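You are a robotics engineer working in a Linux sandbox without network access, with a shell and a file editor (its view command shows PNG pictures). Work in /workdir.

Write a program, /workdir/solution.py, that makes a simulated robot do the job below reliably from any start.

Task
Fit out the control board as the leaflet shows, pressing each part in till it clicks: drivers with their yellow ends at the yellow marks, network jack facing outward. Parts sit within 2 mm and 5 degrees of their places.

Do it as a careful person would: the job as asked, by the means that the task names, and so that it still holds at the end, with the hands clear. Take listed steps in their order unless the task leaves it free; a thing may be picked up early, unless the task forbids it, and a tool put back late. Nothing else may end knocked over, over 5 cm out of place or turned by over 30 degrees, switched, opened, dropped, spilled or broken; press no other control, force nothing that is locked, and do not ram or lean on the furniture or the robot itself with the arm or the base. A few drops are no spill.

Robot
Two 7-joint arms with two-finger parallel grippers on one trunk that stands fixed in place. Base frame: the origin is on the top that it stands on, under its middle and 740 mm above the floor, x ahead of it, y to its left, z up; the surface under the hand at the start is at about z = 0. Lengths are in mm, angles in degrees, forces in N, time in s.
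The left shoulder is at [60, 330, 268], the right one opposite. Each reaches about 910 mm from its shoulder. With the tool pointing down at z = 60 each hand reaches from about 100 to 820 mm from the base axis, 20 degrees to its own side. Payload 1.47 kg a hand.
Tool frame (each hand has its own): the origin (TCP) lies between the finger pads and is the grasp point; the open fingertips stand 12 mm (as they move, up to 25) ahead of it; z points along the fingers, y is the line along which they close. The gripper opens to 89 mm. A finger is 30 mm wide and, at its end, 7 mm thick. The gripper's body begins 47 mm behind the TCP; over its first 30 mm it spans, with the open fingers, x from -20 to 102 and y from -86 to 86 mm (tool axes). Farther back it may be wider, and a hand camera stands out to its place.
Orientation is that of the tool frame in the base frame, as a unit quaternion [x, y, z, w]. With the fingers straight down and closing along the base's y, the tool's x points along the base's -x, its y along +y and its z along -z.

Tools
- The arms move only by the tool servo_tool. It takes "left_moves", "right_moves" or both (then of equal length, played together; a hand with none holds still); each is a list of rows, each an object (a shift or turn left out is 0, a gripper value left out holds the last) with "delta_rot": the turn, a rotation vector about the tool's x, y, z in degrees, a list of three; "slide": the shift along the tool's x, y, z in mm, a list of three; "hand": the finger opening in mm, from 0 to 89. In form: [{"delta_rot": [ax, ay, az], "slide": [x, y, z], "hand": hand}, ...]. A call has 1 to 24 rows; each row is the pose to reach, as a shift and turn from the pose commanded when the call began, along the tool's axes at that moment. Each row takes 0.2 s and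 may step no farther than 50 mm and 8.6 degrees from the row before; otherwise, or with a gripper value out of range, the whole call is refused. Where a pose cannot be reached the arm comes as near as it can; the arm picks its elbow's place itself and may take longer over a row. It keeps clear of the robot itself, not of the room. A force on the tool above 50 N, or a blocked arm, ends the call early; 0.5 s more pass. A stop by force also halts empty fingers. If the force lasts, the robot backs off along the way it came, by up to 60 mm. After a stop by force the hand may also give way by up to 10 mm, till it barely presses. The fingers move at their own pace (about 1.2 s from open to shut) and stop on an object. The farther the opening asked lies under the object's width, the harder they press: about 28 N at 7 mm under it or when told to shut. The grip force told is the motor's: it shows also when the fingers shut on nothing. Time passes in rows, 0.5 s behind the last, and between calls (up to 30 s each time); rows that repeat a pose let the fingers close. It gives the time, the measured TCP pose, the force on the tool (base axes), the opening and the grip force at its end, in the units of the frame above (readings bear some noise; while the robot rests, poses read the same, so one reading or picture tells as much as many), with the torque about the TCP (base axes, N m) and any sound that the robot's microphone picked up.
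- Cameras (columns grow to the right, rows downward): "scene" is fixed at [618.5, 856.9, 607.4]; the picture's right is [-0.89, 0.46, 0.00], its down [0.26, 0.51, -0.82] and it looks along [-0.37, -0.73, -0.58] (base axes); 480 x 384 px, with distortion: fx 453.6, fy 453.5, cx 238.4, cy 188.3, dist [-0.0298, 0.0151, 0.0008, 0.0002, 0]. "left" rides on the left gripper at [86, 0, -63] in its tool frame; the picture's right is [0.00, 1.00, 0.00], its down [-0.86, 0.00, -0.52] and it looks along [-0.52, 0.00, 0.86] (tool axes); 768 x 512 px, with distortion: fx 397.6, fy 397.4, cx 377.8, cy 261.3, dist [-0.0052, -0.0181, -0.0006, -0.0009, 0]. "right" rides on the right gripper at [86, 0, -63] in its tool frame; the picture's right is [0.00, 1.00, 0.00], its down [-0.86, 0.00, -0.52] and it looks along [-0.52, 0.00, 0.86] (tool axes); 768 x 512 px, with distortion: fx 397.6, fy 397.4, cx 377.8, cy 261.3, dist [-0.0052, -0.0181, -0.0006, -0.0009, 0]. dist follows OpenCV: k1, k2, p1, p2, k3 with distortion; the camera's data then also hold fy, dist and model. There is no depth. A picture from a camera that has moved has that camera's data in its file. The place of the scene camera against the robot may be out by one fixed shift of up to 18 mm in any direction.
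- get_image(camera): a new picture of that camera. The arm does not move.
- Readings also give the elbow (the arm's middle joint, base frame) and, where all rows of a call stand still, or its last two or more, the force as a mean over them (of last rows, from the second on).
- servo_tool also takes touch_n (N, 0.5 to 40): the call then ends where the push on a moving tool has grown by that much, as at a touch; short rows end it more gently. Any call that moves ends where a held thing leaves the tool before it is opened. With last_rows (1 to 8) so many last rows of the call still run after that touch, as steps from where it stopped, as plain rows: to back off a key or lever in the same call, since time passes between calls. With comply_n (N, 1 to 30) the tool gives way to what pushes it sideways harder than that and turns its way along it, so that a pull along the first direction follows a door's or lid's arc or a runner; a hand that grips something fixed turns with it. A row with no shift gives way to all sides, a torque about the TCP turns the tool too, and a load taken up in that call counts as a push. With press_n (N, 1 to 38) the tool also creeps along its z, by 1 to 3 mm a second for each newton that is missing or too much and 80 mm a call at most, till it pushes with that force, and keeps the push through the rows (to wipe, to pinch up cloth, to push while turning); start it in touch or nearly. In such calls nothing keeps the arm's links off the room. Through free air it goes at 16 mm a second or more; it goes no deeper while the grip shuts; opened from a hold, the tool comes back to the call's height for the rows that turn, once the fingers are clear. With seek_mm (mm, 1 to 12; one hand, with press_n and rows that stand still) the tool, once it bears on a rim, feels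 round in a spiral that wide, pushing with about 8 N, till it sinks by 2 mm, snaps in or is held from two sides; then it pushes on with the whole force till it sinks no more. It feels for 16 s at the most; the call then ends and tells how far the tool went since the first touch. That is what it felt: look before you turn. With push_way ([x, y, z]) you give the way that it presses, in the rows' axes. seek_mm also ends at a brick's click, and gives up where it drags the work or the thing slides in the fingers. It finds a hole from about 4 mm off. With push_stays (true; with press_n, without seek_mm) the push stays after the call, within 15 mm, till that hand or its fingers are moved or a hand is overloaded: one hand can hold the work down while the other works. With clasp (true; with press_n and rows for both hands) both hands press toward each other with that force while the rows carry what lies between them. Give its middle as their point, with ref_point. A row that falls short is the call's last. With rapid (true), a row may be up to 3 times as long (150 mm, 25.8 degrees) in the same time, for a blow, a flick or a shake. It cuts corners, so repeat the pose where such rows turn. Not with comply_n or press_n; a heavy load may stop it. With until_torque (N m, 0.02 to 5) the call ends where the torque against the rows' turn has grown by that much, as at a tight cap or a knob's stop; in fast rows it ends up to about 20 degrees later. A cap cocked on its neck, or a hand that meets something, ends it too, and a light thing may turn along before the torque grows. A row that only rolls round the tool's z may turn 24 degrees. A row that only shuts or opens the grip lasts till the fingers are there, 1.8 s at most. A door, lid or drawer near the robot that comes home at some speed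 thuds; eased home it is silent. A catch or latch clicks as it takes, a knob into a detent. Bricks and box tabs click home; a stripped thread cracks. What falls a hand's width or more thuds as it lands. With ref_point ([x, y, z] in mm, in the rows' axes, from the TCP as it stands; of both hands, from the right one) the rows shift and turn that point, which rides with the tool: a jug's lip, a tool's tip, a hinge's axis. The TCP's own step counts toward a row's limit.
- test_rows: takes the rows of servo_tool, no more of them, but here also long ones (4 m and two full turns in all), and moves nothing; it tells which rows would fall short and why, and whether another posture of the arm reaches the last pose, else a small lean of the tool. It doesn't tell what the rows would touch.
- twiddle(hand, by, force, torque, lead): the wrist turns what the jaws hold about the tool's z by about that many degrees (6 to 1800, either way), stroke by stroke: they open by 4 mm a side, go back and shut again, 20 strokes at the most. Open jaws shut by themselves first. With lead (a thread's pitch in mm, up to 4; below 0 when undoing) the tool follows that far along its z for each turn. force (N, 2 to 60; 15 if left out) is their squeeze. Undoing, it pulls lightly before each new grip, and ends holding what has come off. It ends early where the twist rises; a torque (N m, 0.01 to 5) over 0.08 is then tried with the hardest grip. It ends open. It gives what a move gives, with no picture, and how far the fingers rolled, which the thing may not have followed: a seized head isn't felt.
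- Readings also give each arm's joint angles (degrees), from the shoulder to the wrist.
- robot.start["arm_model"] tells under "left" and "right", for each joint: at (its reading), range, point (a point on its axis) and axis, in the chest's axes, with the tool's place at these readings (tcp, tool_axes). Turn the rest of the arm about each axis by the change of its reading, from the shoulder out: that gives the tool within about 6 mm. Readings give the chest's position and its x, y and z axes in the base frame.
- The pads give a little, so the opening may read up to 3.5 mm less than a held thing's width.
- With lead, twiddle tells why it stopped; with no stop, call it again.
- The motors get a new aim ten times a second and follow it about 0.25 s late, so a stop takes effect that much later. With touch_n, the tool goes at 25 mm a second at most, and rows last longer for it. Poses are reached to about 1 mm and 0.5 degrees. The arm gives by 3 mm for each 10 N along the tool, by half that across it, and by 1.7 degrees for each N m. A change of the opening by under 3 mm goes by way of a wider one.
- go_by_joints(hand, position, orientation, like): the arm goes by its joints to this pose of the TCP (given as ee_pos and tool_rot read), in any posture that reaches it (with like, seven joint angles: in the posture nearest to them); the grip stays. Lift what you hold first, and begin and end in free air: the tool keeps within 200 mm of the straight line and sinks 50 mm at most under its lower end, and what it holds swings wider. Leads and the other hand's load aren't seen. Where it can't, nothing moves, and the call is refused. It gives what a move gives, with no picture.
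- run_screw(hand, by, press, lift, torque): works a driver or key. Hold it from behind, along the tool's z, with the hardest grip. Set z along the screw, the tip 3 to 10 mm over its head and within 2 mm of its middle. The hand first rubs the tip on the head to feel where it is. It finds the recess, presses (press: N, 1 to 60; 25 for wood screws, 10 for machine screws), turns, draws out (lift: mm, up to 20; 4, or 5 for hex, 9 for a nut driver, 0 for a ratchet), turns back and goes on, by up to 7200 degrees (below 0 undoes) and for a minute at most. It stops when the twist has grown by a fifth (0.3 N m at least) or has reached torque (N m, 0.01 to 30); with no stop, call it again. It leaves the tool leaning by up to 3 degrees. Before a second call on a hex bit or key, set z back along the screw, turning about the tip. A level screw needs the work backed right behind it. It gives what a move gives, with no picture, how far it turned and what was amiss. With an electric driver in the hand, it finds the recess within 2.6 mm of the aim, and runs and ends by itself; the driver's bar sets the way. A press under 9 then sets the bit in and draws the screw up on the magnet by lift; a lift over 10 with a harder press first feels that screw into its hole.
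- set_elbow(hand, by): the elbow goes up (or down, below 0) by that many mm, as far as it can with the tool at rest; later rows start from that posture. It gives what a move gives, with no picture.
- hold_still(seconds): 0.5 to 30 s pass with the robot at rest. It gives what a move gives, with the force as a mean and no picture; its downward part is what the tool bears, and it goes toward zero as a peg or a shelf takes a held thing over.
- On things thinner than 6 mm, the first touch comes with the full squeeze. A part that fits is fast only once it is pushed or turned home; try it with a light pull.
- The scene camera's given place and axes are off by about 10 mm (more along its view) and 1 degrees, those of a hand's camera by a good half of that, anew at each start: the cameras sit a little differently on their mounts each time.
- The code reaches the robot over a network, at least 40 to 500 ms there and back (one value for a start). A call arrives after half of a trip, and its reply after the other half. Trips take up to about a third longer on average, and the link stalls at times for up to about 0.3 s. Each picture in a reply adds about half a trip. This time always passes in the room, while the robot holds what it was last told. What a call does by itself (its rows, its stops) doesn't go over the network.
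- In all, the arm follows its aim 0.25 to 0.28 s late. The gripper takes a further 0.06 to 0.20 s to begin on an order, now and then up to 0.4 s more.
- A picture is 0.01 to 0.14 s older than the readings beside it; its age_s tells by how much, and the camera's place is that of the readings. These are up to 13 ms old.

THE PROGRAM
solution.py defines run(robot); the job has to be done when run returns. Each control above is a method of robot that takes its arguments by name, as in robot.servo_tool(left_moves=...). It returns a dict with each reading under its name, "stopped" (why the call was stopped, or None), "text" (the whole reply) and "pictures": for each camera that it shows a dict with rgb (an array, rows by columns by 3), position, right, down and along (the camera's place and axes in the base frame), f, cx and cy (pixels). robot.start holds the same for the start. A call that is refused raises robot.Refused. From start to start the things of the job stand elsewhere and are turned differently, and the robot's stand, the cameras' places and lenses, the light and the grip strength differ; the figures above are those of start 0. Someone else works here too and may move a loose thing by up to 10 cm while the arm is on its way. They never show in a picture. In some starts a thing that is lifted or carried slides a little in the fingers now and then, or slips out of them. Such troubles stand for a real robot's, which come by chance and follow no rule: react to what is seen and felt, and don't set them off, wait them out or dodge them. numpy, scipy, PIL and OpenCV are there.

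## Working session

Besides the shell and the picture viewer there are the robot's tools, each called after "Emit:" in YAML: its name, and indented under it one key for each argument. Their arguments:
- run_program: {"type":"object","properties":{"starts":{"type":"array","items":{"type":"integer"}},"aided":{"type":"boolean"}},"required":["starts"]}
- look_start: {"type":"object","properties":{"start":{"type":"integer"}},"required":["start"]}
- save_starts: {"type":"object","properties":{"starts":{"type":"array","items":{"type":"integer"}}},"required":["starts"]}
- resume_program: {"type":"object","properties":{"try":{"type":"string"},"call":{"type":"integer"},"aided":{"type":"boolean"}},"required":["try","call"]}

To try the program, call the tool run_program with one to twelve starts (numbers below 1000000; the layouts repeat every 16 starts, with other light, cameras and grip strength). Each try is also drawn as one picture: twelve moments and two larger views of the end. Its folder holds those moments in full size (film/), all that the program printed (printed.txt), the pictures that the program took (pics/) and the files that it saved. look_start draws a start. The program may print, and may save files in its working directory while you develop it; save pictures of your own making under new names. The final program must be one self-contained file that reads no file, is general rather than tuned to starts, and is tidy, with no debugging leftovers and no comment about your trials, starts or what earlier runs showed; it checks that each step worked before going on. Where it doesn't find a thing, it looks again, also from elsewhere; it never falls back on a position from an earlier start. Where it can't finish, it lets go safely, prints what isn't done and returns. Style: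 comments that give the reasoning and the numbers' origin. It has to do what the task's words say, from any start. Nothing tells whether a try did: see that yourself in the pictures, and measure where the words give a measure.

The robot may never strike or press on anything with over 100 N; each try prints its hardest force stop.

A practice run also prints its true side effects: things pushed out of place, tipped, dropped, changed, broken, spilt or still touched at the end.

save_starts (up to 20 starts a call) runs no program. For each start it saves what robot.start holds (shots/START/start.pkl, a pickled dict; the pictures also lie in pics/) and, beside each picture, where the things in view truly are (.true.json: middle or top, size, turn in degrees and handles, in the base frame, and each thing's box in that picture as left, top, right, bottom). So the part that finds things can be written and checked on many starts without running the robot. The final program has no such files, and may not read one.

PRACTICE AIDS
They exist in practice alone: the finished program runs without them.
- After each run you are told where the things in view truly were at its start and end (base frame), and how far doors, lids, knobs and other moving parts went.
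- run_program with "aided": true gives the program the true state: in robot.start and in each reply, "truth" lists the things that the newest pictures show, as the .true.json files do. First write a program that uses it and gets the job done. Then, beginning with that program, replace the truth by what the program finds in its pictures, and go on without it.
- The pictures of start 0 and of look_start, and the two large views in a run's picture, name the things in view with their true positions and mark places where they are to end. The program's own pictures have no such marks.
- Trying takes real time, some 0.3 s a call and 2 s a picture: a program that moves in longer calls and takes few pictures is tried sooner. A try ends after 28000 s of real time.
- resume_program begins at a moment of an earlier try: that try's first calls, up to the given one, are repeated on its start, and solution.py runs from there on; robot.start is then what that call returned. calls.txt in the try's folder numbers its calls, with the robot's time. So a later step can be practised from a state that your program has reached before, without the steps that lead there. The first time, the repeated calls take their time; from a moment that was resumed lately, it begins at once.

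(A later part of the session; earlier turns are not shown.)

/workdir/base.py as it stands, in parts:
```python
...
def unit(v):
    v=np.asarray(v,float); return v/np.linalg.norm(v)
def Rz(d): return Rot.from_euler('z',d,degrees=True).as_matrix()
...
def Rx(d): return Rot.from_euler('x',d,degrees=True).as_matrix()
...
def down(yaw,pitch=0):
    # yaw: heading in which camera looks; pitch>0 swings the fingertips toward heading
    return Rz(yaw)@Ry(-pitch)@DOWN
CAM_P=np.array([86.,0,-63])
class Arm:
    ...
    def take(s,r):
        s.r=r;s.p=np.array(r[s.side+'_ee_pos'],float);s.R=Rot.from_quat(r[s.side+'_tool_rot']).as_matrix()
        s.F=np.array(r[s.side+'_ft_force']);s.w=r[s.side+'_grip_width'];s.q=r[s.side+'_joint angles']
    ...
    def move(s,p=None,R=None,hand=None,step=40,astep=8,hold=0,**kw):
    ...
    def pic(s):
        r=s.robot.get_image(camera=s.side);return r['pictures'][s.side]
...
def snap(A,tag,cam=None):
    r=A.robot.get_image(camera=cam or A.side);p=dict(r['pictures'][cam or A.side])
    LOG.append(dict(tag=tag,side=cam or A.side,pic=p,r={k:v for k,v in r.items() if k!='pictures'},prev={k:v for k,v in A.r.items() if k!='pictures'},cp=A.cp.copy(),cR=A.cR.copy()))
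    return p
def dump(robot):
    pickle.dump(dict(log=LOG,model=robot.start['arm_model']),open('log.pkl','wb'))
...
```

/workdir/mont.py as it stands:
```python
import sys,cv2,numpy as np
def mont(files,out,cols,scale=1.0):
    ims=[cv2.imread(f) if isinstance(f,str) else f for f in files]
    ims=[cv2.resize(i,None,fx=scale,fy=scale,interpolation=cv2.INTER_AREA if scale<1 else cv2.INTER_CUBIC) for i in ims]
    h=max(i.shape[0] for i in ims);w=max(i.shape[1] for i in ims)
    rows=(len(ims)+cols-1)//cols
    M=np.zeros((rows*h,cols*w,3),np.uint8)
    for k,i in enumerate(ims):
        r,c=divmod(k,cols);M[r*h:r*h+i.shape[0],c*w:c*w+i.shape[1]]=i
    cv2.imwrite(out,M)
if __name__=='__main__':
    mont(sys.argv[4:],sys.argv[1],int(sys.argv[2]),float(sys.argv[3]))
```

View /workdir/v/a.png

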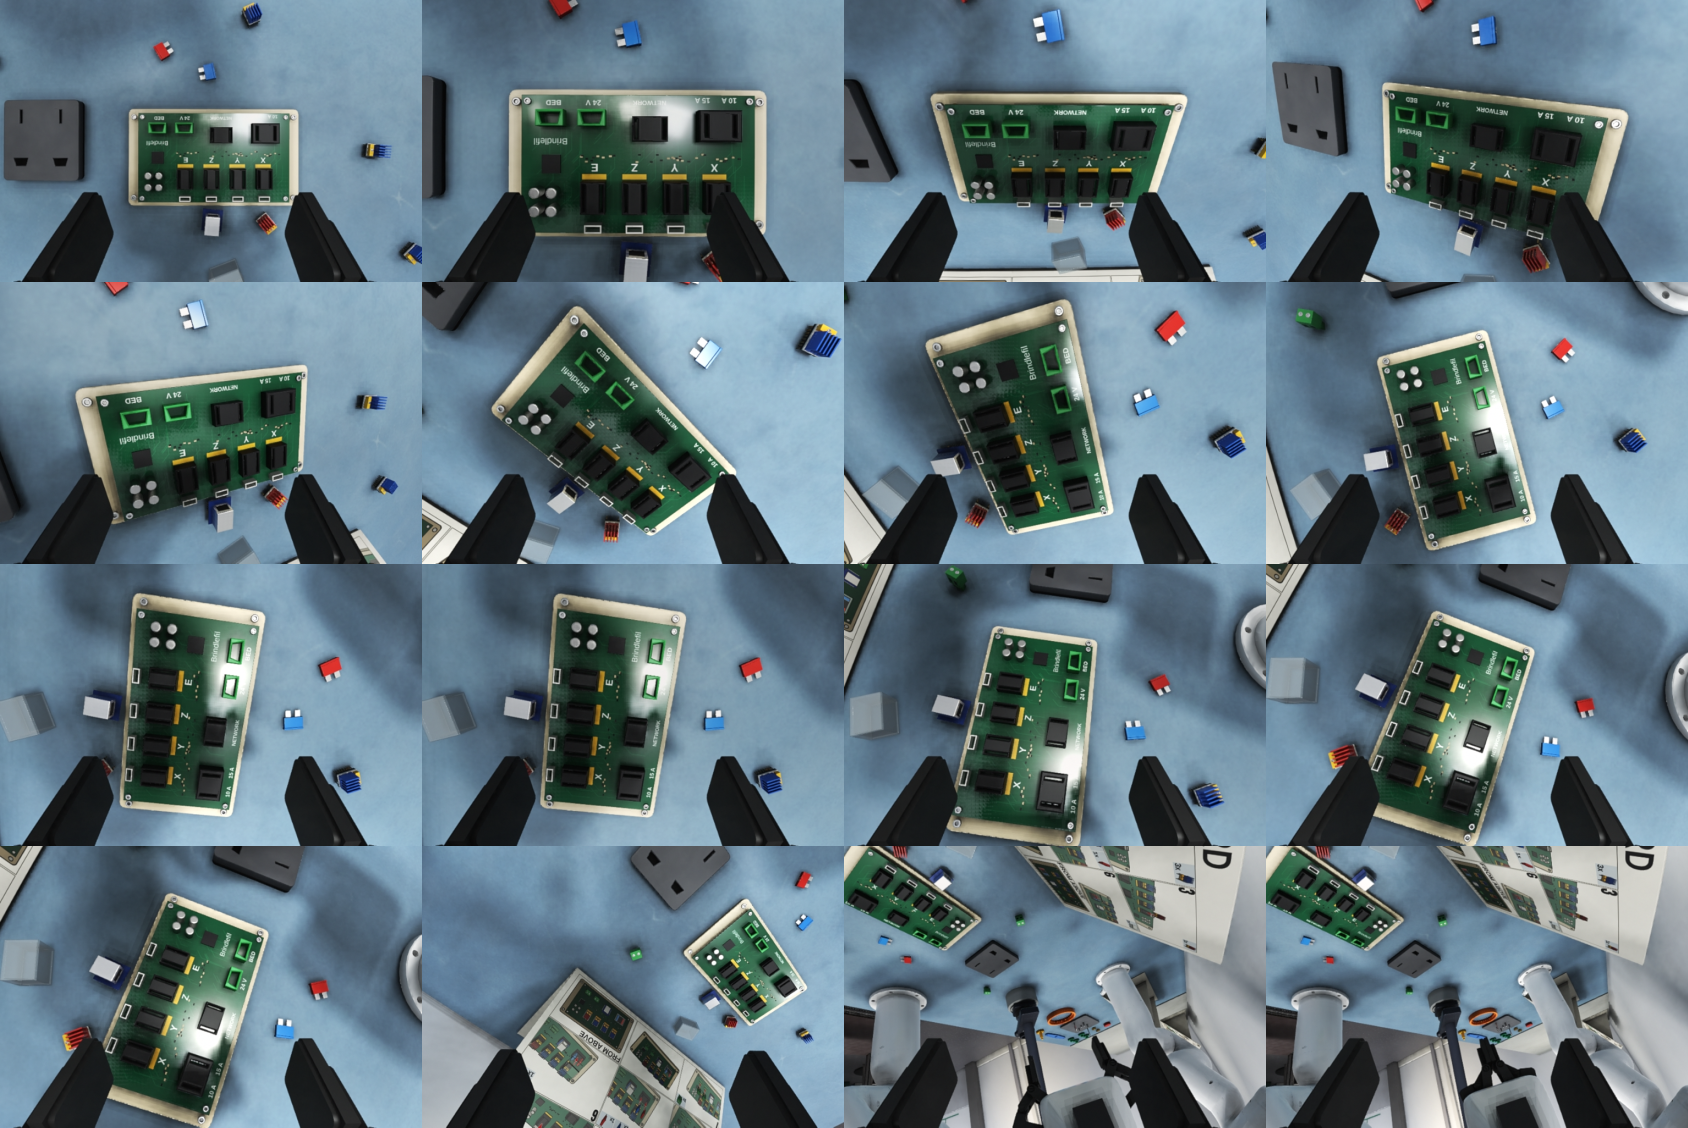

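```bash
cd /workdir; cat >> base.py <<'E'

class Kin:
    def __init__(s,m,side):
        s.at=np.radians(m['at']);s.pt=np.array(m['point'],float)+[0,0,268];s.ax=np.array([unit(a) for a in m['axis']])
        s.tcp=np.array(m['tcp'])+[0,0,268];s.R0=Rot.from_matrix(np.array(m['tool_axes']).T).as_matrix();s.rng=np.radians(m['range']);s.side=side
        s.K=[np.array([[0,-a[2],a[1]],[a[2],0,-a[0]],[-a[1],a[0],0]]) for a in s.ax]
    def fk(s,q):
        R=np.eye(3);t=np.zeros(3);P=np.zeros((7,3));A=np.zeros((7,3))
        for i in range(7):
            P[i]=R@s.pt[i]+t;A[i]=R@s.ax[i];d=q[i]-s.at[i]
            Rj=np.eye(3)+np.sin(d)*s.K[i]+(1-np.cos(d))*s.K[i]@s.K[i]
            t=t+R@(s.pt[i]-Rj@s.pt[i]);R=R@Rj
        return R@s.tcp+t,R@s.R0,P,A
    def ik(s,p,R):
        sg=1 if s.side=='right' else -1
        d=p-R[:,2]*150-s.pt[0];az=np.arctan2(d[1],d[0])
        best=None
        for q7 in (0,-2.2,2.2):
            q=np.array([sg*az,0,0,1.8,0,1.3,q7])
            for it in range(60):
                pp,RR,P,A=s.fk(q)
                e=np.r_[(p-pp)/300,cv2.Rodrigues(R@RR.T)[0].ravel(),-q[2]]
                J=np.vstack([np.cross(A,pp-P).T/300,A.T,np.eye(7)[2]])
                dq=np.linalg.solve(J.T@J+1e-4*np.eye(7),J.T@e)
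                q=np.clip(q+dq*min(1,0.5/np.abs(dq).max()),s.rng[:,0],s.rng[:,1])
                if np.abs(e).max()<2e-4:return q
        return None
def jmove(A,p,R):
    if not hasattr(A,'K'):A.K=Kin(A.robot.start['arm_model'][A.side],A.side)
    q=A.K.ik(np.array(p,float),R)
    if q is None: print('no ik',p);return None
    try:r=A.robot.go_by_joints(hand=A.side,position=list(map(float,p)),orientation=Rot.from_matrix(R).as_quat().tolist(),like=np.degrees(q).tolist())
    except A.robot.Refused as e:
        print('refused',e,np.round(p));return None
    A.take(r);A.cp=np.array(p,float);A.cR=R
    if r['stopped']:print('STOP',r['stopped']);A.cp=A.p.copy();A.cR=A.R.copy()
    print('  j',np.round(np.degrees(q)),A.q,np.round(A.p-p,1),r['time'])
    return r
def jlook(A,target,yaw,pitch,dist,tag='',roll=0):
    Rm=down(yaw,pitch)@Rx(roll);al=Rm@unit([-0.518,0,0.8554])
    p=np.array(target)-al*dist-Rm@CAM_P
    if jmove(A,p,Rm) is not None:return snap(A,tag)
E
cat > t1.py <<'E'
from base import *
np.set_printoptions(precision=0,suppress=True,linewidth=160)
m=pickle.load(open('shots/0/start.pkl','rb'))['arm_model']
for side in ('left','right'):
    K=Kin(m[side],side)
    p,R,P,A=K.fk(np.zeros(7));print(p,P,A,R,sep='\n')
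    for pos in ([330,220,30],[250,140,30],[154,239,30],[200,290,30],[100,-140,30],[680,360,30]):
        print(side,pos,end=' ')
        for yaw in range(-180,180,30):
            q=K.ik(np.array(pos,float),down(yaw));print(yaw,'-' if q is None else int(np.degrees(q[6])),end=' | ')
        print(None if q is None else np.degrees(q))
E
python3 t1.py
```

```text
[ -41.  330. 1150.]
[[  60.  330.  268.]
 [  60.  330.  268.]
 [  60.  330.  561.]
 [ 113.  330.  561.]
 [  35.  330.  904.]
 [  35.  330.  904.]
 [ -41.  330. 1001.]]
[[ 0.  0. -1.]
 [-0.  1.  0.]
 [-0. -0. -1.]
 [ 0.  1. -0.]
 [ 0.  0. -1.]
 [-0.  1.  0.]
 [-0.  0. -1.]]
[[-1.  0.  0.]
 [-0. -1. -0.]
 [ 0. -0.  1.]]
left [330, 220, 30] -180 22 | -150 52 | -120 82 | -90 112 | -60 142 | -30 172 | 0 -157 | 30 -127 | 60 -97 | 90 -67 | 120 -37 | 150 -7 | [ 22.  -7.   0. 165.  -0.  22.  -8.]
left [250, 140, 30] -180 44 | -150 74 | -120 105 | -90 135 | -60 165 | -30 -164 | 0 -134 | 30 -104 | 60 -75 | 90 -45 | 120 -15 | 150 14 | [ 45. -12.  -0. 170.  -0.  22.  15.]
left [154, 239, 30] -180 - | -150 - | -120 - | -90 - | -60 - | -30 - | 0 - | 30 - | 60 - | 90 - | 120 - | 150 - | None
left [200, 290, 30] -180 - | -150 - | -120 - | -90 - | -60 - | -30 - | 0 - | 30 - | 60 - | 90 - | 120 - | 150 - | None
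left [100, -140, 30] -180 85 | -150 115 | -120 145 | -90 - | -60 -154 | -30 -124 | 0 -94 | 30 -64 | 60 -34 | 90 -4 | 120 25 | 150 55 | [ 85.  20.   0. 128.  -0.  32.  55.]
left [680, 360, 30] -180 -2 | -150 27 | -120 57 | -90 87 | -60 117 | -30 147 | 0 - | 30 -152 | 60 -122 | 90 -92 | 120 -62 | 150 -32 | [ -3.  43.   0.  89.  -0.  48. -33.]
[ -41. -330. 1150.]
[[  60. -330.  268.]
 [  60. -330.  268.]
 [  60. -330.  561.]
 [ 112. -330.  561.]
 [  35. -330.  904.]
 [  35. -330.  904.]
 [ -41. -330. 1001.]]
[[ 0.  0.  1.]
 [ 0.  1.  0.]
 [-0.  0.  1.]
 [-0.  1.  0.]
 [-0. -0.  1.]
 [-0.  1.  0.]
 [ 0.  0.  1.]]
[[-1. -0.  0.]
 [ 0. -1.  0.]
 [ 0.  0.  1.]]
right [330, 220, 30] -180 63 | -150 33 | -120 3 | -90 -26 | -60 -56 | -30 -86 | 0 -116 | 30 -146 | 60 - | 90 153 | 120 123 | 150 93 | [64. 41. -0. 92. -0. 47. 94.]
right [250, 140, 30] -180 67 | -150 37 | -120 8 | -90 -21 | -60 -51 | -30 -81 | 0 -111 | 30 -142 | 60 -172 | 90 157 | 120 127 | 150 97 | [ 68.  25.  -0. 120.  -0.  35.  98.]
right [154, 239, 30] -180 80 | -150 50 | -120 20 | -90 -9 | -60 -39 | -30 -69 | 0 -99 | 30 -129 | 60 -159 | 90 170 | 120 140 | 150 110 | [ 81.  35.  -0. 102.  -0.  43. 111.]
right [200, 290, 30] -180 77 | -150 47 | -120 17 | -90 -12 | -60 -42 | -30 -72 | 0 -102 | 30 -132 | 60 -162 | 90 167 | 120 137 | 150 107 | [ 77.  46.  -0.  84.  -0.  50. 107.]
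right [100, -140, 30] -180 - | -150 - | -120 - | -90 - | -60 - | -30 - | 0 - | 30 - | 60 - | 90 - | 120 - | 150 - | None
right [680, 360, 30] -180 - | -150 - | -120 - | -90 - | -60 - | -30 - | 0 - | 30 - | 60 - | 90 - | 120 - | 150 - | None
```

```bash
cd /workdir; cat > solution.py <<'E'
import sys; sys.path.insert(0,'/workdir')
from base import *
def run(robot):
    L=Arm(robot,'left');R=Arm(robot,'right')
    R.move(R.p+[0,0,90]);jmove(R,[260,-170,380],down(-30))
    B=[335,222,10]
    for yaw,pitch,d,roll in [(-45,-31,260,0),(-45,0,190,0),(-90,-15,190,20),(-135,-31,190,0),(-135,-10,190,0),(180,-15,190,-15),(135,-10,190,0),(135,-31,170,0),(90,-10,190,0),(45,-10,190,0)]:
        jlook(L,B,yaw,pitch,d,'board',roll)
    def orbit(A,t,yaws,tag):
        for yaw in yaws:
            Rm=down(yaw,0); jmove(A,np.array([t[0],t[1],75])+Rz(yaw)@[22,0,0],Rm)
            A.move(np.array([t[0],t[1],52])+Rz(yaw)@[22,0,0],hold=1);snap(A,tag)
            A.move(A.cp+[0,0,30])
    orbit(L,[485,362],(39,129,-141,-51,-96),'driver')
    jlook(L,[485,362,10],-141,-31,150,'driver')
    L.move(L.cp+[0,0,60])
    jmove(L,[350,500,300],down(-90))
    for yaw,pitch,d,roll in [(-45,-31,260,0),(-45,0,190,0),(-90,-15,190,20),(-135,-31,190,0),(-135,-10,190,0),(180,-15,190,-15),(135,-10,190,0),(135,-31,170,0),(0,-10,190,0),(45,-10,190,0)]:
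        jlook(R,B,yaw,pitch,d,'board',roll)
    orbit(R,[405,165],(-50,-140,40),'net')
    orbit(R,[323,33],(20,-70,110),'term')
    orbit(R,[274,286],(57,-33,-123),'fuse')
    R.move(R.cp+[0,0,100])
    # gripper portraits
    jmove(R,[330,130,200],down(0))
    for w in (89,40,20,0):
        R.move(hand=w,hold=6)
        if w==89: jlook(L,[330,130,260],-90,35,330,'grip_side')
        else: snap(L,'grip_side')
    R.move(R=down(-90))
    for w in (0,20,40,89):
        R.move(hand=w,hold=6);snap(L,'grip_front');snap(R,'own')
    dump(robot)
E
```

```text
(no output)
```

Emit:
run_program:
  starts: [0]
  aided: true

```text
start 0: the program ran to its end; ended at 173 s after 124 calls; force stops 0; side effects: none; picture: runs/005_start0/film.png
truly, at the start (base frame, mm): blue motor driver middle [485.0, 362.0, 11.0], turned -51.0 degrees; blue motor driver middle [264.0, 372.0, 11.0], turned -111.0 degrees; blue motor driver middle [612.0, 310.0, 11.0], turned -2.0 degrees; red motor driver middle [453.0, 208.0, 11.0], turned 85.0 degrees; network module middle [405.0, 165.0, 12.0], turned 40.0 degrees; red fuse middle [218.0, 269.0, 2.0], turned -104.0 degrees; blue fuse middle [274.0, 286.0, 2.0], turned 57.0 degrees; fuse cover middle [466.0, 129.0, 13.0], turned 66.0 degrees; terminal block middle [72.0, 107.0, 11.0], turned -111.0 degrees; terminal block middle [323.0, 33.0, 11.0], turned 110.0 degrees; control board leaflet middle [564.0, 23.0, 133.0], turned -134.0 degrees
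truly, at the end (base frame, mm): blue motor driver middle [485.0, 362.0, 11.0], turned -51.0 degrees; blue motor driver middle [264.0, 372.0, 11.0], turned -111.0 degrees; blue motor driver middle [612.0, 310.0, 11.0], turned -2.0 degrees; red motor driver middle [453.0, 208.0, 11.0], turned 85.0 degrees; network module middle [405.0, 165.0, 12.0], turned 40.0 degrees; red fuse middle [218.0, 269.0, 2.0], turned -104.0 degrees; blue fuse middle [274.0, 286.0, 2.0], turned 57.0 degrees; fuse cover middle [466.0, 129.0, 13.0], turned 66.0 degrees; terminal block middle [72.0, 107.0, 11.0], turned -111.0 degrees; terminal block middle [323.0, 33.0, 11.0], turned 110.0 degrees; fuse rack middle [194.0, 88.0, 7.0], turned -135.0 degrees; control board leaflet middle [564.0, 23.0, 133.0], turned -134.0 degrees
  j [  0.  -0.   0. 153. -83.  19. 118.] [1.2, -0.3, -0.5, 153.1, -83.5, 19.5, 118.5] [ 0.3 -0.6  0.6] 51.5
  j [-30. -28.   0. 131.  -0.  76.  60.] [-30.1, -28.1, -0.3, 131.5, -0.2, 76.4, 59.6] [0.1 0.2 0.8] 55.1
  j [  50.   27.    0.   94.   36.   61. -104.] [47.6, 27.5, 2.8, 93.8, 34.4, 60.9, -102.8] [ 0.7  0.6 -0.1] 57.4
  j [ 65.  36.   0.  87.  -0.  58. -70.] [64.7, 35.9, -0.1, 86.6, 0.1, 57.4, -70.3] [-0.2  0.2 -0.3] 59.4
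  j [ 52.  38.  -0.  87.  29.  60. -56.] [49.9, 37.6, 3.3, 87.0, 26.7, 59.0, -54.8] [-0.2  0.6  0.4] 61.2
  j [ 63.  19.   0. 124. -53.  11.  68.] [63.0, 19.2, -0.3, 124.2, -53.3, 11.1, 67.9] [-0.2  0.3 -0.1] 65.2
  j [ 65.  28.   0. 102.  -5.  41.  23.] [63.6, 28.1, 1.1, 101.8, -6.3, 40.8, 24.1] [-0.1  0.3 -0.3] 67.4
  j [ 72.  48.  -0.  66. -19.  77.  80.] [72.2, 48.6, -0.1, 65.7, -18.8, 76.9, 80.2] [0.1 0.1 0.2] 69.8
  j [ 67.  38.  -0.  82. -10.  64. 117.] [67.5, 38.4, -0.5, 82.0, -10.2, 63.8, 117.1] [-0.6  0.2 -0.4] 71.8
  j [ 77.  56.  -0.  58. -26.  84. 129.] [76.9, 56.1, -0.9, 58.1, -25.2, 83.7, 128.1] [ 0.2 -0.1  0.3] 73.5
  j [  60.   40.   -0.   80.    9.   66. -124.] [58.1, 39.6, 2.8, 79.7, 7.6, 65.8, -123.1] [-0.2  0.7  0.4] 79.7
  j [  62.   45.   -0.   70.    3.   75. -164.] [62.1, 44.8, 0.2, 70.1, 3.1, 74.7, -163.9] [-0.2  0.  -0.6] 81.8
  j [ 53.  34.   0.  95.  -0.  50. -77.] [51.6, 34.4, 1.8, 95.2, -1.4, 50.5, -75.9] [ 0.1 -0.4  0. ] 84.8
  j [ 56.  32.  -0. 100.  -0.  49.  16.] [55.5, 31.5, 0.3, 100.0, -0.1, 48.4, 15.7] [-0.  -0.3 -0.4] 90.1
  j [  55.   39.    0.   87.   -0.   54. -165.] [52.1, 39.5, 3.3, 86.6, -2.7, 54.1, -163.8] [0.2 0.2 0. ] 97.1
  j [  53.   13.   -0.  129.   -0.   38. -147.] [50.1, 13.0, 2.6, 128.5, -1.3, 38.6, -146.5] [0.1 0.2 0. ] 101.5
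  j [ 52.   8.   0. 135.   0.  37. -58.] [55.3, 8.2, -3.6, 135.3, 0.6, 36.3, -58.6] [ 0.3  0.2 -0.1] 106.7
  j [ 56.  12.  -0. 130.  -0.  38. 126.] [57.0, 12.1, -0.6, 129.8, -0.1, 38.1, 126.7] [ 0.  -0.2  0.1] 113.6
  j [  70.   50.    0.   68.   -0.   62. -167.] [70.4, 50.6, 0.2, 67.3, -0.3, 62.3, -166.2] [-0.2  0.3 -0.4] 122.8
  j [ 69.  44.   0.  79.  -0.  57. -78.] [70.3, 44.0, -1.8, 78.9, 1.4, 57.1, -78.8] [-0.3 -0.1 -0.3] 128.6
  j [71. 41.  0. 85. -0. 55. 14.] [71.0, 40.6, 0.5, 84.6, -0.5, 54.8, 14.8] [-0.1  0.3  0.2] 134.8
  j [  60.   13.   -0.  105.    0.   62. -120.] [56.5, 13.3, 3.4, 105.0, -0.8, 61.7, -119.9] [-0.3 -0.4  0.3] 143.8
  j [-29. -33.  -0. 124.  31. 105.  65.] [-28.1, -33.0, -0.2, 124.3, 30.9, 104.3, 65.5] [ 0.7 -0.1 -0.1] 147.6
```

```bash
cd /workdir; head -18 runs/005_start0/printed.txt | cut -c1-220; python3 -c "
from base import *
from mont import mont
D=pickle.load(open('runs/005_start0/log.pkl','rb'))
print([(i,e['tag']) for i,e in enumerate(D['log'])])
mont([e['pic']['rgb'][20:260,260:500,::-1].copy() for e in D['log'] if e['tag'] in ('driver','net','term','fuse')],'v/a.png',5,1.6)
mont([e['pic']['rgb'][:,:,::-1].copy() for e in D['log'] if e['tag'] in ('grip_side','grip_front','own')],'v/b.png',4,0.62)
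"
```

```text
  j [  39.  -42.   -0.  127.    0.   95. -111.] [39.4, -41.6, -0.4, 127.0, -0.4, 94.6, -110.8] [-0.3 -0.1  0.2] 3.6
  j [ 30.   2.  -0. 123.  -8.  84. 168.] [18.0, 2.7, 12.2, 123.1, -8.4, 84.6, 168.3] [ 0.2 -0.6 -0.2] 5.8
  j [ 20. -26.   0. 163.  -0.  43. 155.] [19.0, -26.1, 1.4, 163.1, 1.2, 43.1, 154.6] [-0.  -0.1  0.1] 7.9
  j [ 24.   4.  -0. 133.  -5.  68. 120.] [23.0, 4.1, 1.2, 132.8, -5.1, 67.6, 119.8] [ 0.3 -0.1  0.3] 10.0
  j [ 48. -22.   0. 164. -43.  49. 126.] [45.9, -22.2, 2.4, 164.4, -42.1, 48.1, 124.8] [-0.1 -0.3  0.1] 12.0
  j [ 27. -26.  -0. 164. -15.  40.  84.] [27.6, -26.0, -0.1, 164.0, -15.1, 40.2, 83.8] [-0.   0.2 -0.2] 14.1
  j [ 14. -42.   0. 180.  25.  27. -10.] [13.7, -42.3, 0.0, 179.8, 25.4, 26.5, -9.8] [-0.   0.  -0.2] 17.2
  j [ 19. -32.  -0. 170.   8.  33. -32.] [18.0, -31.7, 1.5, 169.7, 9.3, 33.2, -33.0] [ 0.3 -0.4  0.1] 18.9
no ik [306.23302009 250.76697991  81.70417446]
  j [ 15. -26.   0. 164.  15.  40. -86.] [16.2, -25.9, -0.9, 163.8, 14.3, 40.4, -85.6] [-0.5  0.4 -0.1] 21.3
  j [  15.  -19.    0.  157.   12.   48. -128.] [15.8, -19.0, -0.5, 156.7, 11.8, 47.8, -128.1] [ 0.1 -0.3 -0.2] 23.4
  j [  -6.   10.   -0.  133.   -0.   37. -147.] [-5.7, 9.4, -0.2, 133.5, 0.0, 37.2, -146.9] [-0.6 -0.3  0.3] 26.0
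  j [ -7.   5.   0. 140.  -0.  35. -58.] [-0.7, 4.6, -6.1, 139.9, 0.9, 35.5, -58.5] [-0.5 -0.2  0.5] 31.8
  j [ -3.   4.  -0. 141.  -0.  35.  36.] [-0.7, 3.7, -1.8, 141.1, -0.1, 35.2, 36.4] [-0.  -0.2  0.2] 37.0
  j [ -2.   9.   0. 135.  -0.  37. 127.] [-1.5, 8.9, -0.4, 134.3, 0.2, 37.1, 127.0] [ 0.6 -0.4 -0.6] 42.2
  j [ -1.   6.  -0. 138.  -0.  36.  83.] [-3.9, 6.0, 2.5, 138.0, -0.5, 36.0, 82.8] [-0.2  0.2  0.2] 46.5
  j [  0.  -0.   0. 153. -83.  19. 118.] [1.2, -0.3, -0.5, 153.1, -83.5, 19.5, 118.5] [ 0.3 -0.6  0.6] 51.5
  j [-30. -28.   0. 131.  -0.  76.  60.] [-30.1, -28.1, -0.3, 131.5, -0.2, 76.4, 59.6] [0.1 0.2 0.8] 55.1
[(0, 'board'), (1, 'board'), (2, 'board'), (3, 'board'), (4, 'board'), (5, 'board'), (6, 'board'), (7, 'board'), (8, 'board'), (9, 'driver'), (10, 'driver'), (11, 'driver'), (12, 'driver'), (13, 'driver'), (14, 'driver'), (15, 'board'), (16, 'board'), (17, 'board'), (18, 'board'), (19, 'board'), (20, 'board'), (21, 'board'), (22, 'board'), (23, 'board'), (24, 'board'), (25, 'net'), (26, 'net'), (27, 'net'), (28, 'term'), (29, 'term'), (30, 'term'), (31, 'fuse'), (32, 'fuse'), (33, 'fuse'), (34, 'grip_side'), (35, 'grip_side'), (36, 'grip_side'), (37, 'grip_side'), (38, 'grip_front'), (39, 'own'), (40, 'grip_front'), (41, 'own'), (42, 'grip_front'), (43, 'own'), (44, 'grip_front'), (45, 'own')]
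```

View /workdir/v/a.png

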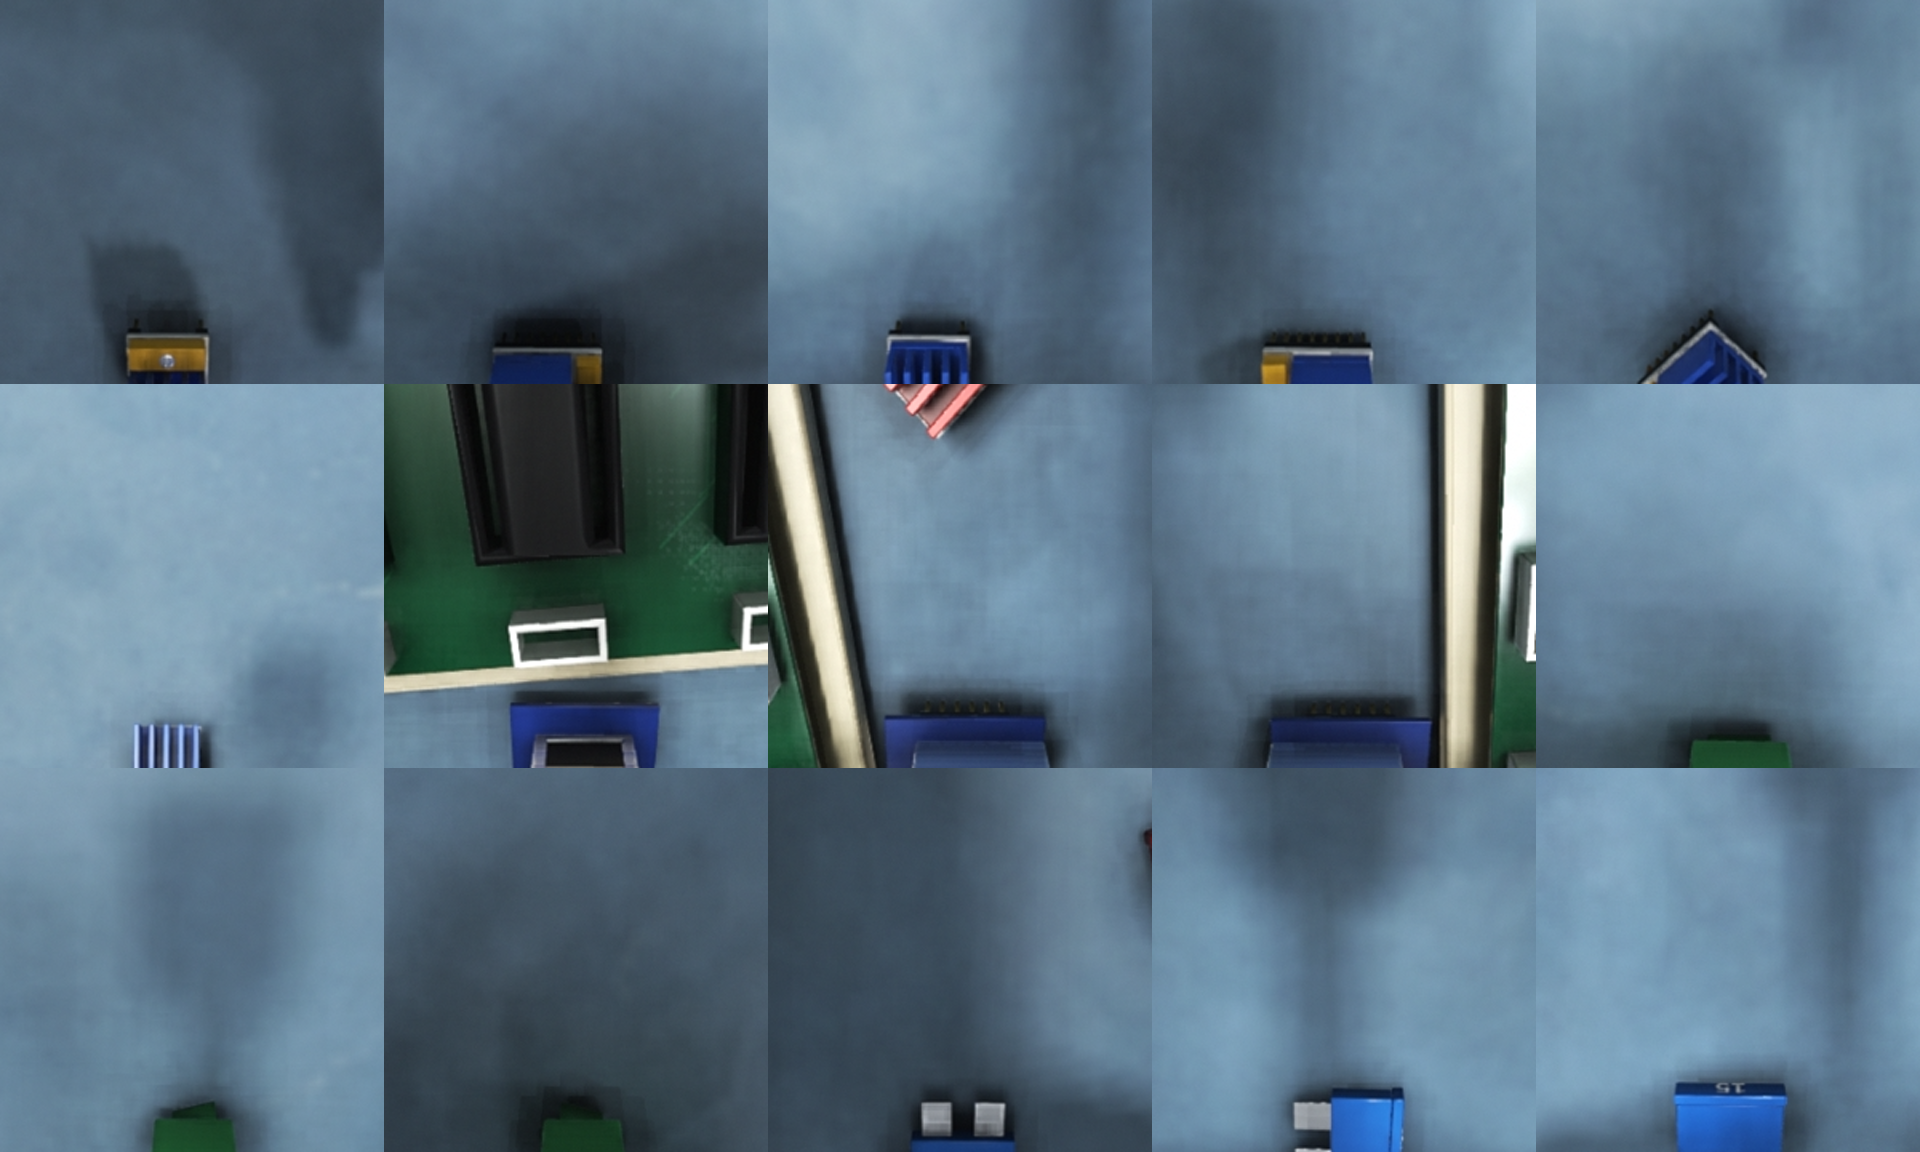

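View /workdir/v/b.png

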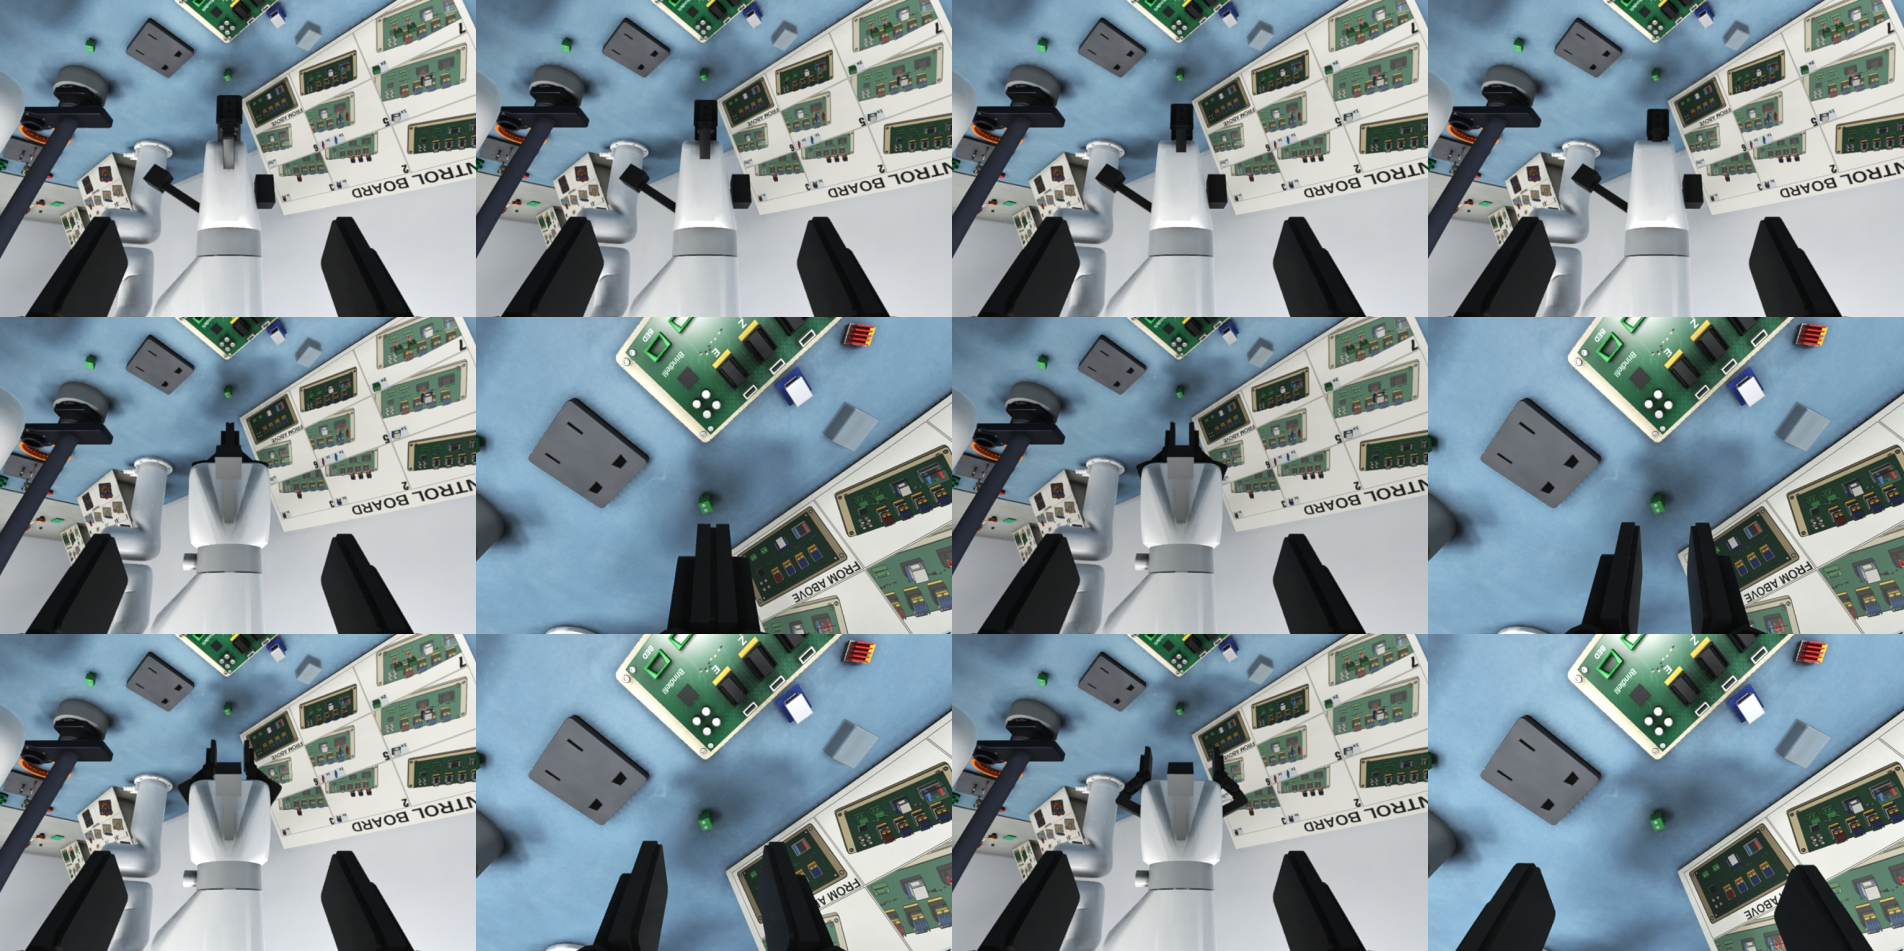

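```bash
cd /workdir; python3 -c "
from base import *
from mont import mont
D=pickle.load(open('runs/005_start0/log.pkl','rb'))
mont([e['pic']['rgb'][205:335,315:445,::-1].copy() for e in D['log'] if e['tag'] in ('driver','net','term','fuse')],'v/a.png',5,3)
"
```

```text
(no output)
```

View /workdir/v/a.png

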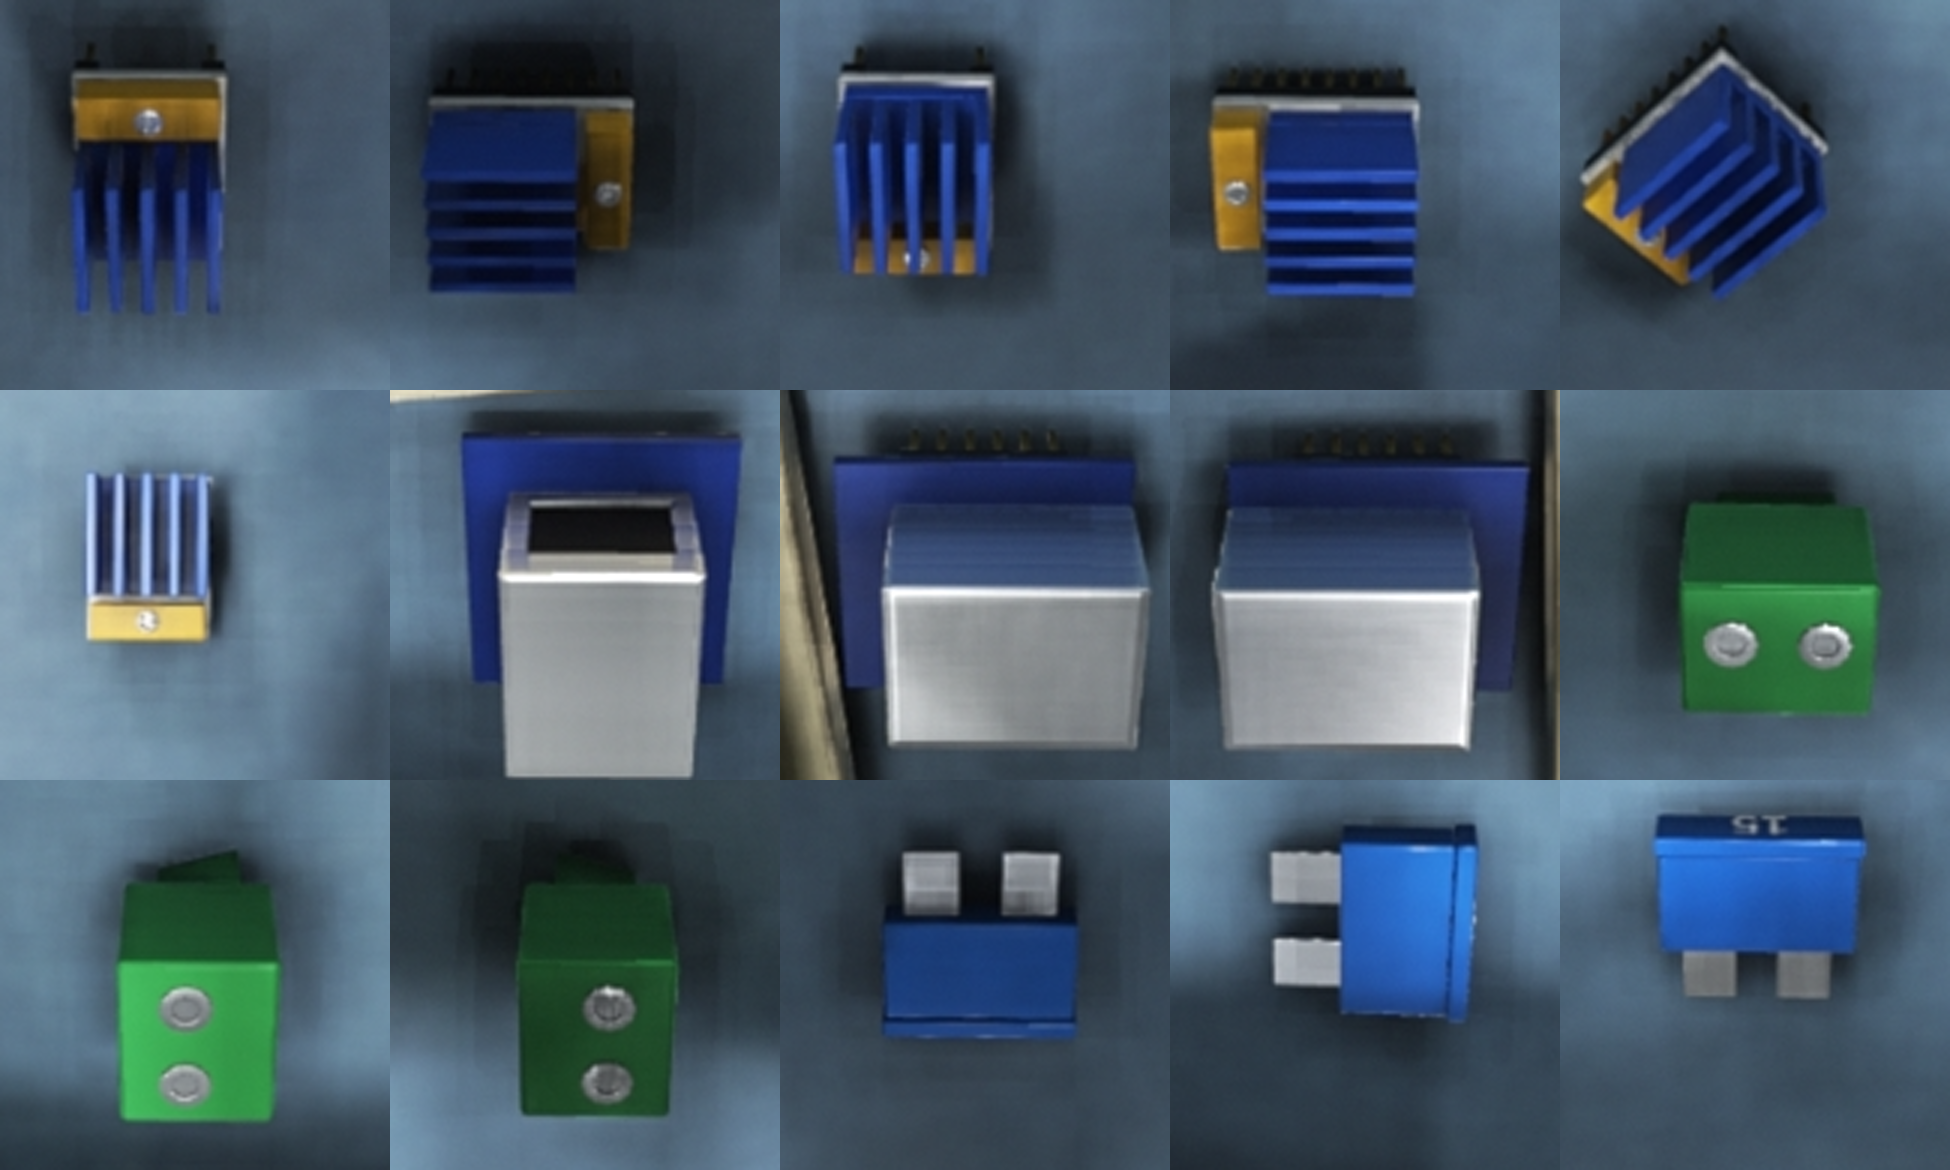

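```bash
cd /workdir; cat > cam.py <<'E'
from base import *
np.set_printoptions(precision=2,suppress=True,linewidth=170)
class View:
    def __init__(s,pic,corr=np.zeros(6)):
        s.rgb=pic['rgb'];s.f=np.array([pic['f'],pic.get('fy',pic['f'])]);s.c=np.array([pic['cx'],pic['cy']]);s.k=np.array(pic.get('dist',np.zeros(5)),float)
        s.R0=Rot.from_matrix(np.array([pic['right'],pic['down'],pic['along']]).T).as_matrix();s.p0=np.array(pic['position'],float);s.set(corr)
    def set(s,c):
        s.p=s.p0+s.R0@c[:3];s.R=s.R0@Rot.from_rotvec(np.radians(c[3:6])).as_matrix();return s
    def proj(s,X):
        Y=(np.asarray(X,float)-s.p)@s.R;x=Y[...,0]/Y[...,2];y=Y[...,1]/Y[...,2];r=np.minimum(x*x+y*y,2);k=s.k
        g=1+r*(k[0]+r*(k[1]+r*k[4]))
        return np.stack([x*g+2*k[2]*x*y+k[3]*(r+2*x*x),y*g+k[2]*(r+2*y*y)+2*k[3]*x*y],-1)*s.f+s.c
    def ray(s,uv):
        K=np.array([[s.f[0],0,s.c[0]],[0,s.f[1],s.c[1]],[0,0,1]])
        n=cv2.undistortPoints(np.asarray(uv,float).reshape(-1,1,2),K,s.k).reshape(-1,2)
        return np.c_[n,np.ones(len(n))]@s.R.T
    def onz(s,uv,z):
        d=s.ray(uv);return s.p+d*((z-s.p[2])/d[:,2])[:,None]
    def ortho(s,o,eu,ev,us,vs):
        U,V=np.meshgrid(us,vs);X=o+U[...,None]*eu+V[...,None]*ev;m=s.proj(X).astype(np.float32)
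        return cv2.remap(s.rgb,m[...,0],m[...,1],cv2.INTER_CUBIC)
E
cat > ba.py <<'E'
from cam import *
from scipy.optimize import least_squares
D=pickle.load(open(sys.argv[1]+'/log.pkl','rb'))
E=[e for e in D['log'] if e['tag']=='board'];V=[View(e['pic']) for e in E];S=[int(e['side']=='right') for e in E]
corr=np.zeros((2,6));z0=9
eu=Rz(-135)@[1,0,0];ev=Rz(-45)@[1,0,0];us=np.arange(-110,110,.25);vs=np.arange(70,-70,-.25)
for it in range(3):
    o=np.array([335,222,z0])
    for v,s in zip(V,S):v.set(corr[s])
    O=[cv2.cvtColor(v.ortho(o,eu,ev,us,vs),cv2.COLOR_RGB2GRAY).astype(np.float32) for v in V]
    O=[cv2.GaussianBlur(a,(0,0),1)-cv2.GaussianBlur(a,(0,0),6) for a in O]
    ref=4
    pts=cv2.goodFeaturesToTrack(O[ref],250,0.02,14).reshape(-1,2).astype(int)
    obs=[];X=[];h=12;w=40 if it==0 else 10
    for x,y in pts:
        if min(x,y)<h+w or x>len(us)-h-w-1 or y>len(vs)-h-w-1:continue
        T=O[ref][y-h:y+h+1,x-h:x+h+1];cur=[]
        for i,a in enumerate(O):
            m=cv2.matchTemplate(a[y-h-w:y+h+w+1,x-h-w:x+h+w+1],T,cv2.TM_CCOEFF_NORMED)
            _,mx,_,(a_,b_)=cv2.minMaxLoc(m)
            if mx<0.88 or min(a_,b_)==0 or max(a_,b_)==2*w:continue
            sub=lambda l,c,r:0.5*(l-r)/(l-2*c+r)
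            dx=a_-w+sub(*m[b_,a_-1:a_+2]);dy=b_-w+sub(*m[b_-1:b_+2,a_])
            cur.append((len(X),i,*V[i].proj(o+eu*(us[x]+dx*.25)+ev*(vs[y]-dy*.25))))
        if len(cur)>=8: obs+=cur;X.append(o+eu*us[x]+ev*vs[y])
    obs=np.array(obs);X=np.array(X);pi=obs[:,0].astype(int);vi=obs[:,1].astype(int)
    def res(x):
        c=x[:12].reshape(2,6);P=x[12:].reshape(-1,3);r=np.zeros((len(obs),2))
        for i,(v,s) in enumerate(zip(V,S)):
            m=vi==i;r[m]=v.set(c[s]).proj(P[pi[m]])-obs[m,2:]
        return r.ravel()
    r=least_squares(res,np.r_[corr.ravel(),X.ravel()],loss='cauchy',f_scale=1.0 if it==0 else .4,max_nfev=40)
    corr=r.x[:12].reshape(2,6);P=r.x[12:].reshape(-1,3);z0=np.median(P[:,2]);R=res(r.x).reshape(-1,2)
    print(len(X),corr,z0,np.median(np.abs(R)))
for i in range(len(V)):print(i,S[i],(vi==i).sum(),np.median(R[vi==i],0),np.median(np.abs(R[vi==i])))
print(np.sort(P[:,2]))
np.save(sys.argv[1]+'/corr.npy',corr)
from mont import mont
mont([V[i].ortho(o,eu,ev,us,vs)[:,:,::-1].copy() for i in (3,12,16,6)],'v/a.png',2,1.1)
E
python3 ba.py runs/005_start0
```

```text
74 [[ 4.58  1.81 -2.47  0.32  0.14  0.7 ]
 [ 0.37 -1.06 12.59  0.04 -0.54  0.17]] 16.234902587218194 0.515440233728583
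74 [[ 4.08  1.65 -1.78  0.32  0.26  0.34]
 [ 0.89 -1.64 13.73 -0.09 -0.65 -0.28]] 15.804729935006762 0.3123110430104532
69 [[ 4.12  1.68 -1.83  0.32  0.25  0.41]
 [ 0.85 -1.65 13.6  -0.1  -0.64 -0.21]] 15.883818008886637 0.31445574318226477
0 0 55 [ 0.06 -0.03] 0.14503785431205074
1 0 52 [0.02 0.19] 0.1556827622660819
2 0 68 [-0.31  0.53] 0.42336788209422593
3 0 54 [ 0.76 -0.21] 0.5215408679577394
4 0 69 [0.01 0.22] 0.16349320932815203
5 0 68 [ 0.15 -0.31] 0.19027984066065073
6 0 38 [ 0.09 -0.75] 0.375409522638094
7 0 49 [-0.07 -0.4 ] 0.15415746208390146
8 0 46 [-0.32  0.08] 0.27480968524250216
9 1 51 [-0.24  0.09] 0.27434139675497704
10 1 55 [-0.05 -1.38] 0.5164477198087241
11 1 69 [ 0.19 -0.54] 0.28760468225152636
12 1 48 [-1.53  0.1 ] 0.6942095852561465
13 1 67 [-2.21 -0.23] 1.611542638402966
14 1 68 [-2.14  0.27] 1.2684900327861612
15 1 34 [0.22 1.66] 1.247054798687671
16 1 51 [-0.24  3.42] 2.7880915594832345
17 1 49 [ 0.49 -0.26] 0.4141040648871126
18 1 45 [0.4  0.29] 0.33088000246340243
[15.21 15.26 15.3  15.32 15.33 15.33 15.36 15.4  15.42 15.43 15.43 15.43 15.46 15.47 15.47 15.48 15.51 15.51 15.51 15.56 15.58 15.6  15.64 15.64 15.66 15.69 15.71 15.71
 15.71 15.74 15.76 15.8  15.82 15.87 15.88 15.91 15.92 15.94 15.95 15.98 16.02 16.03 16.05 16.05 16.08 16.09 16.1  16.16 16.23 16.26 16.27 16.28 16.29 16.31 16.4  16.5
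 16.6  16.7  17.37 17.43 20.59 21.63 21.64 21.86 21.93 22.4  24.24 25.05 25.23]
```

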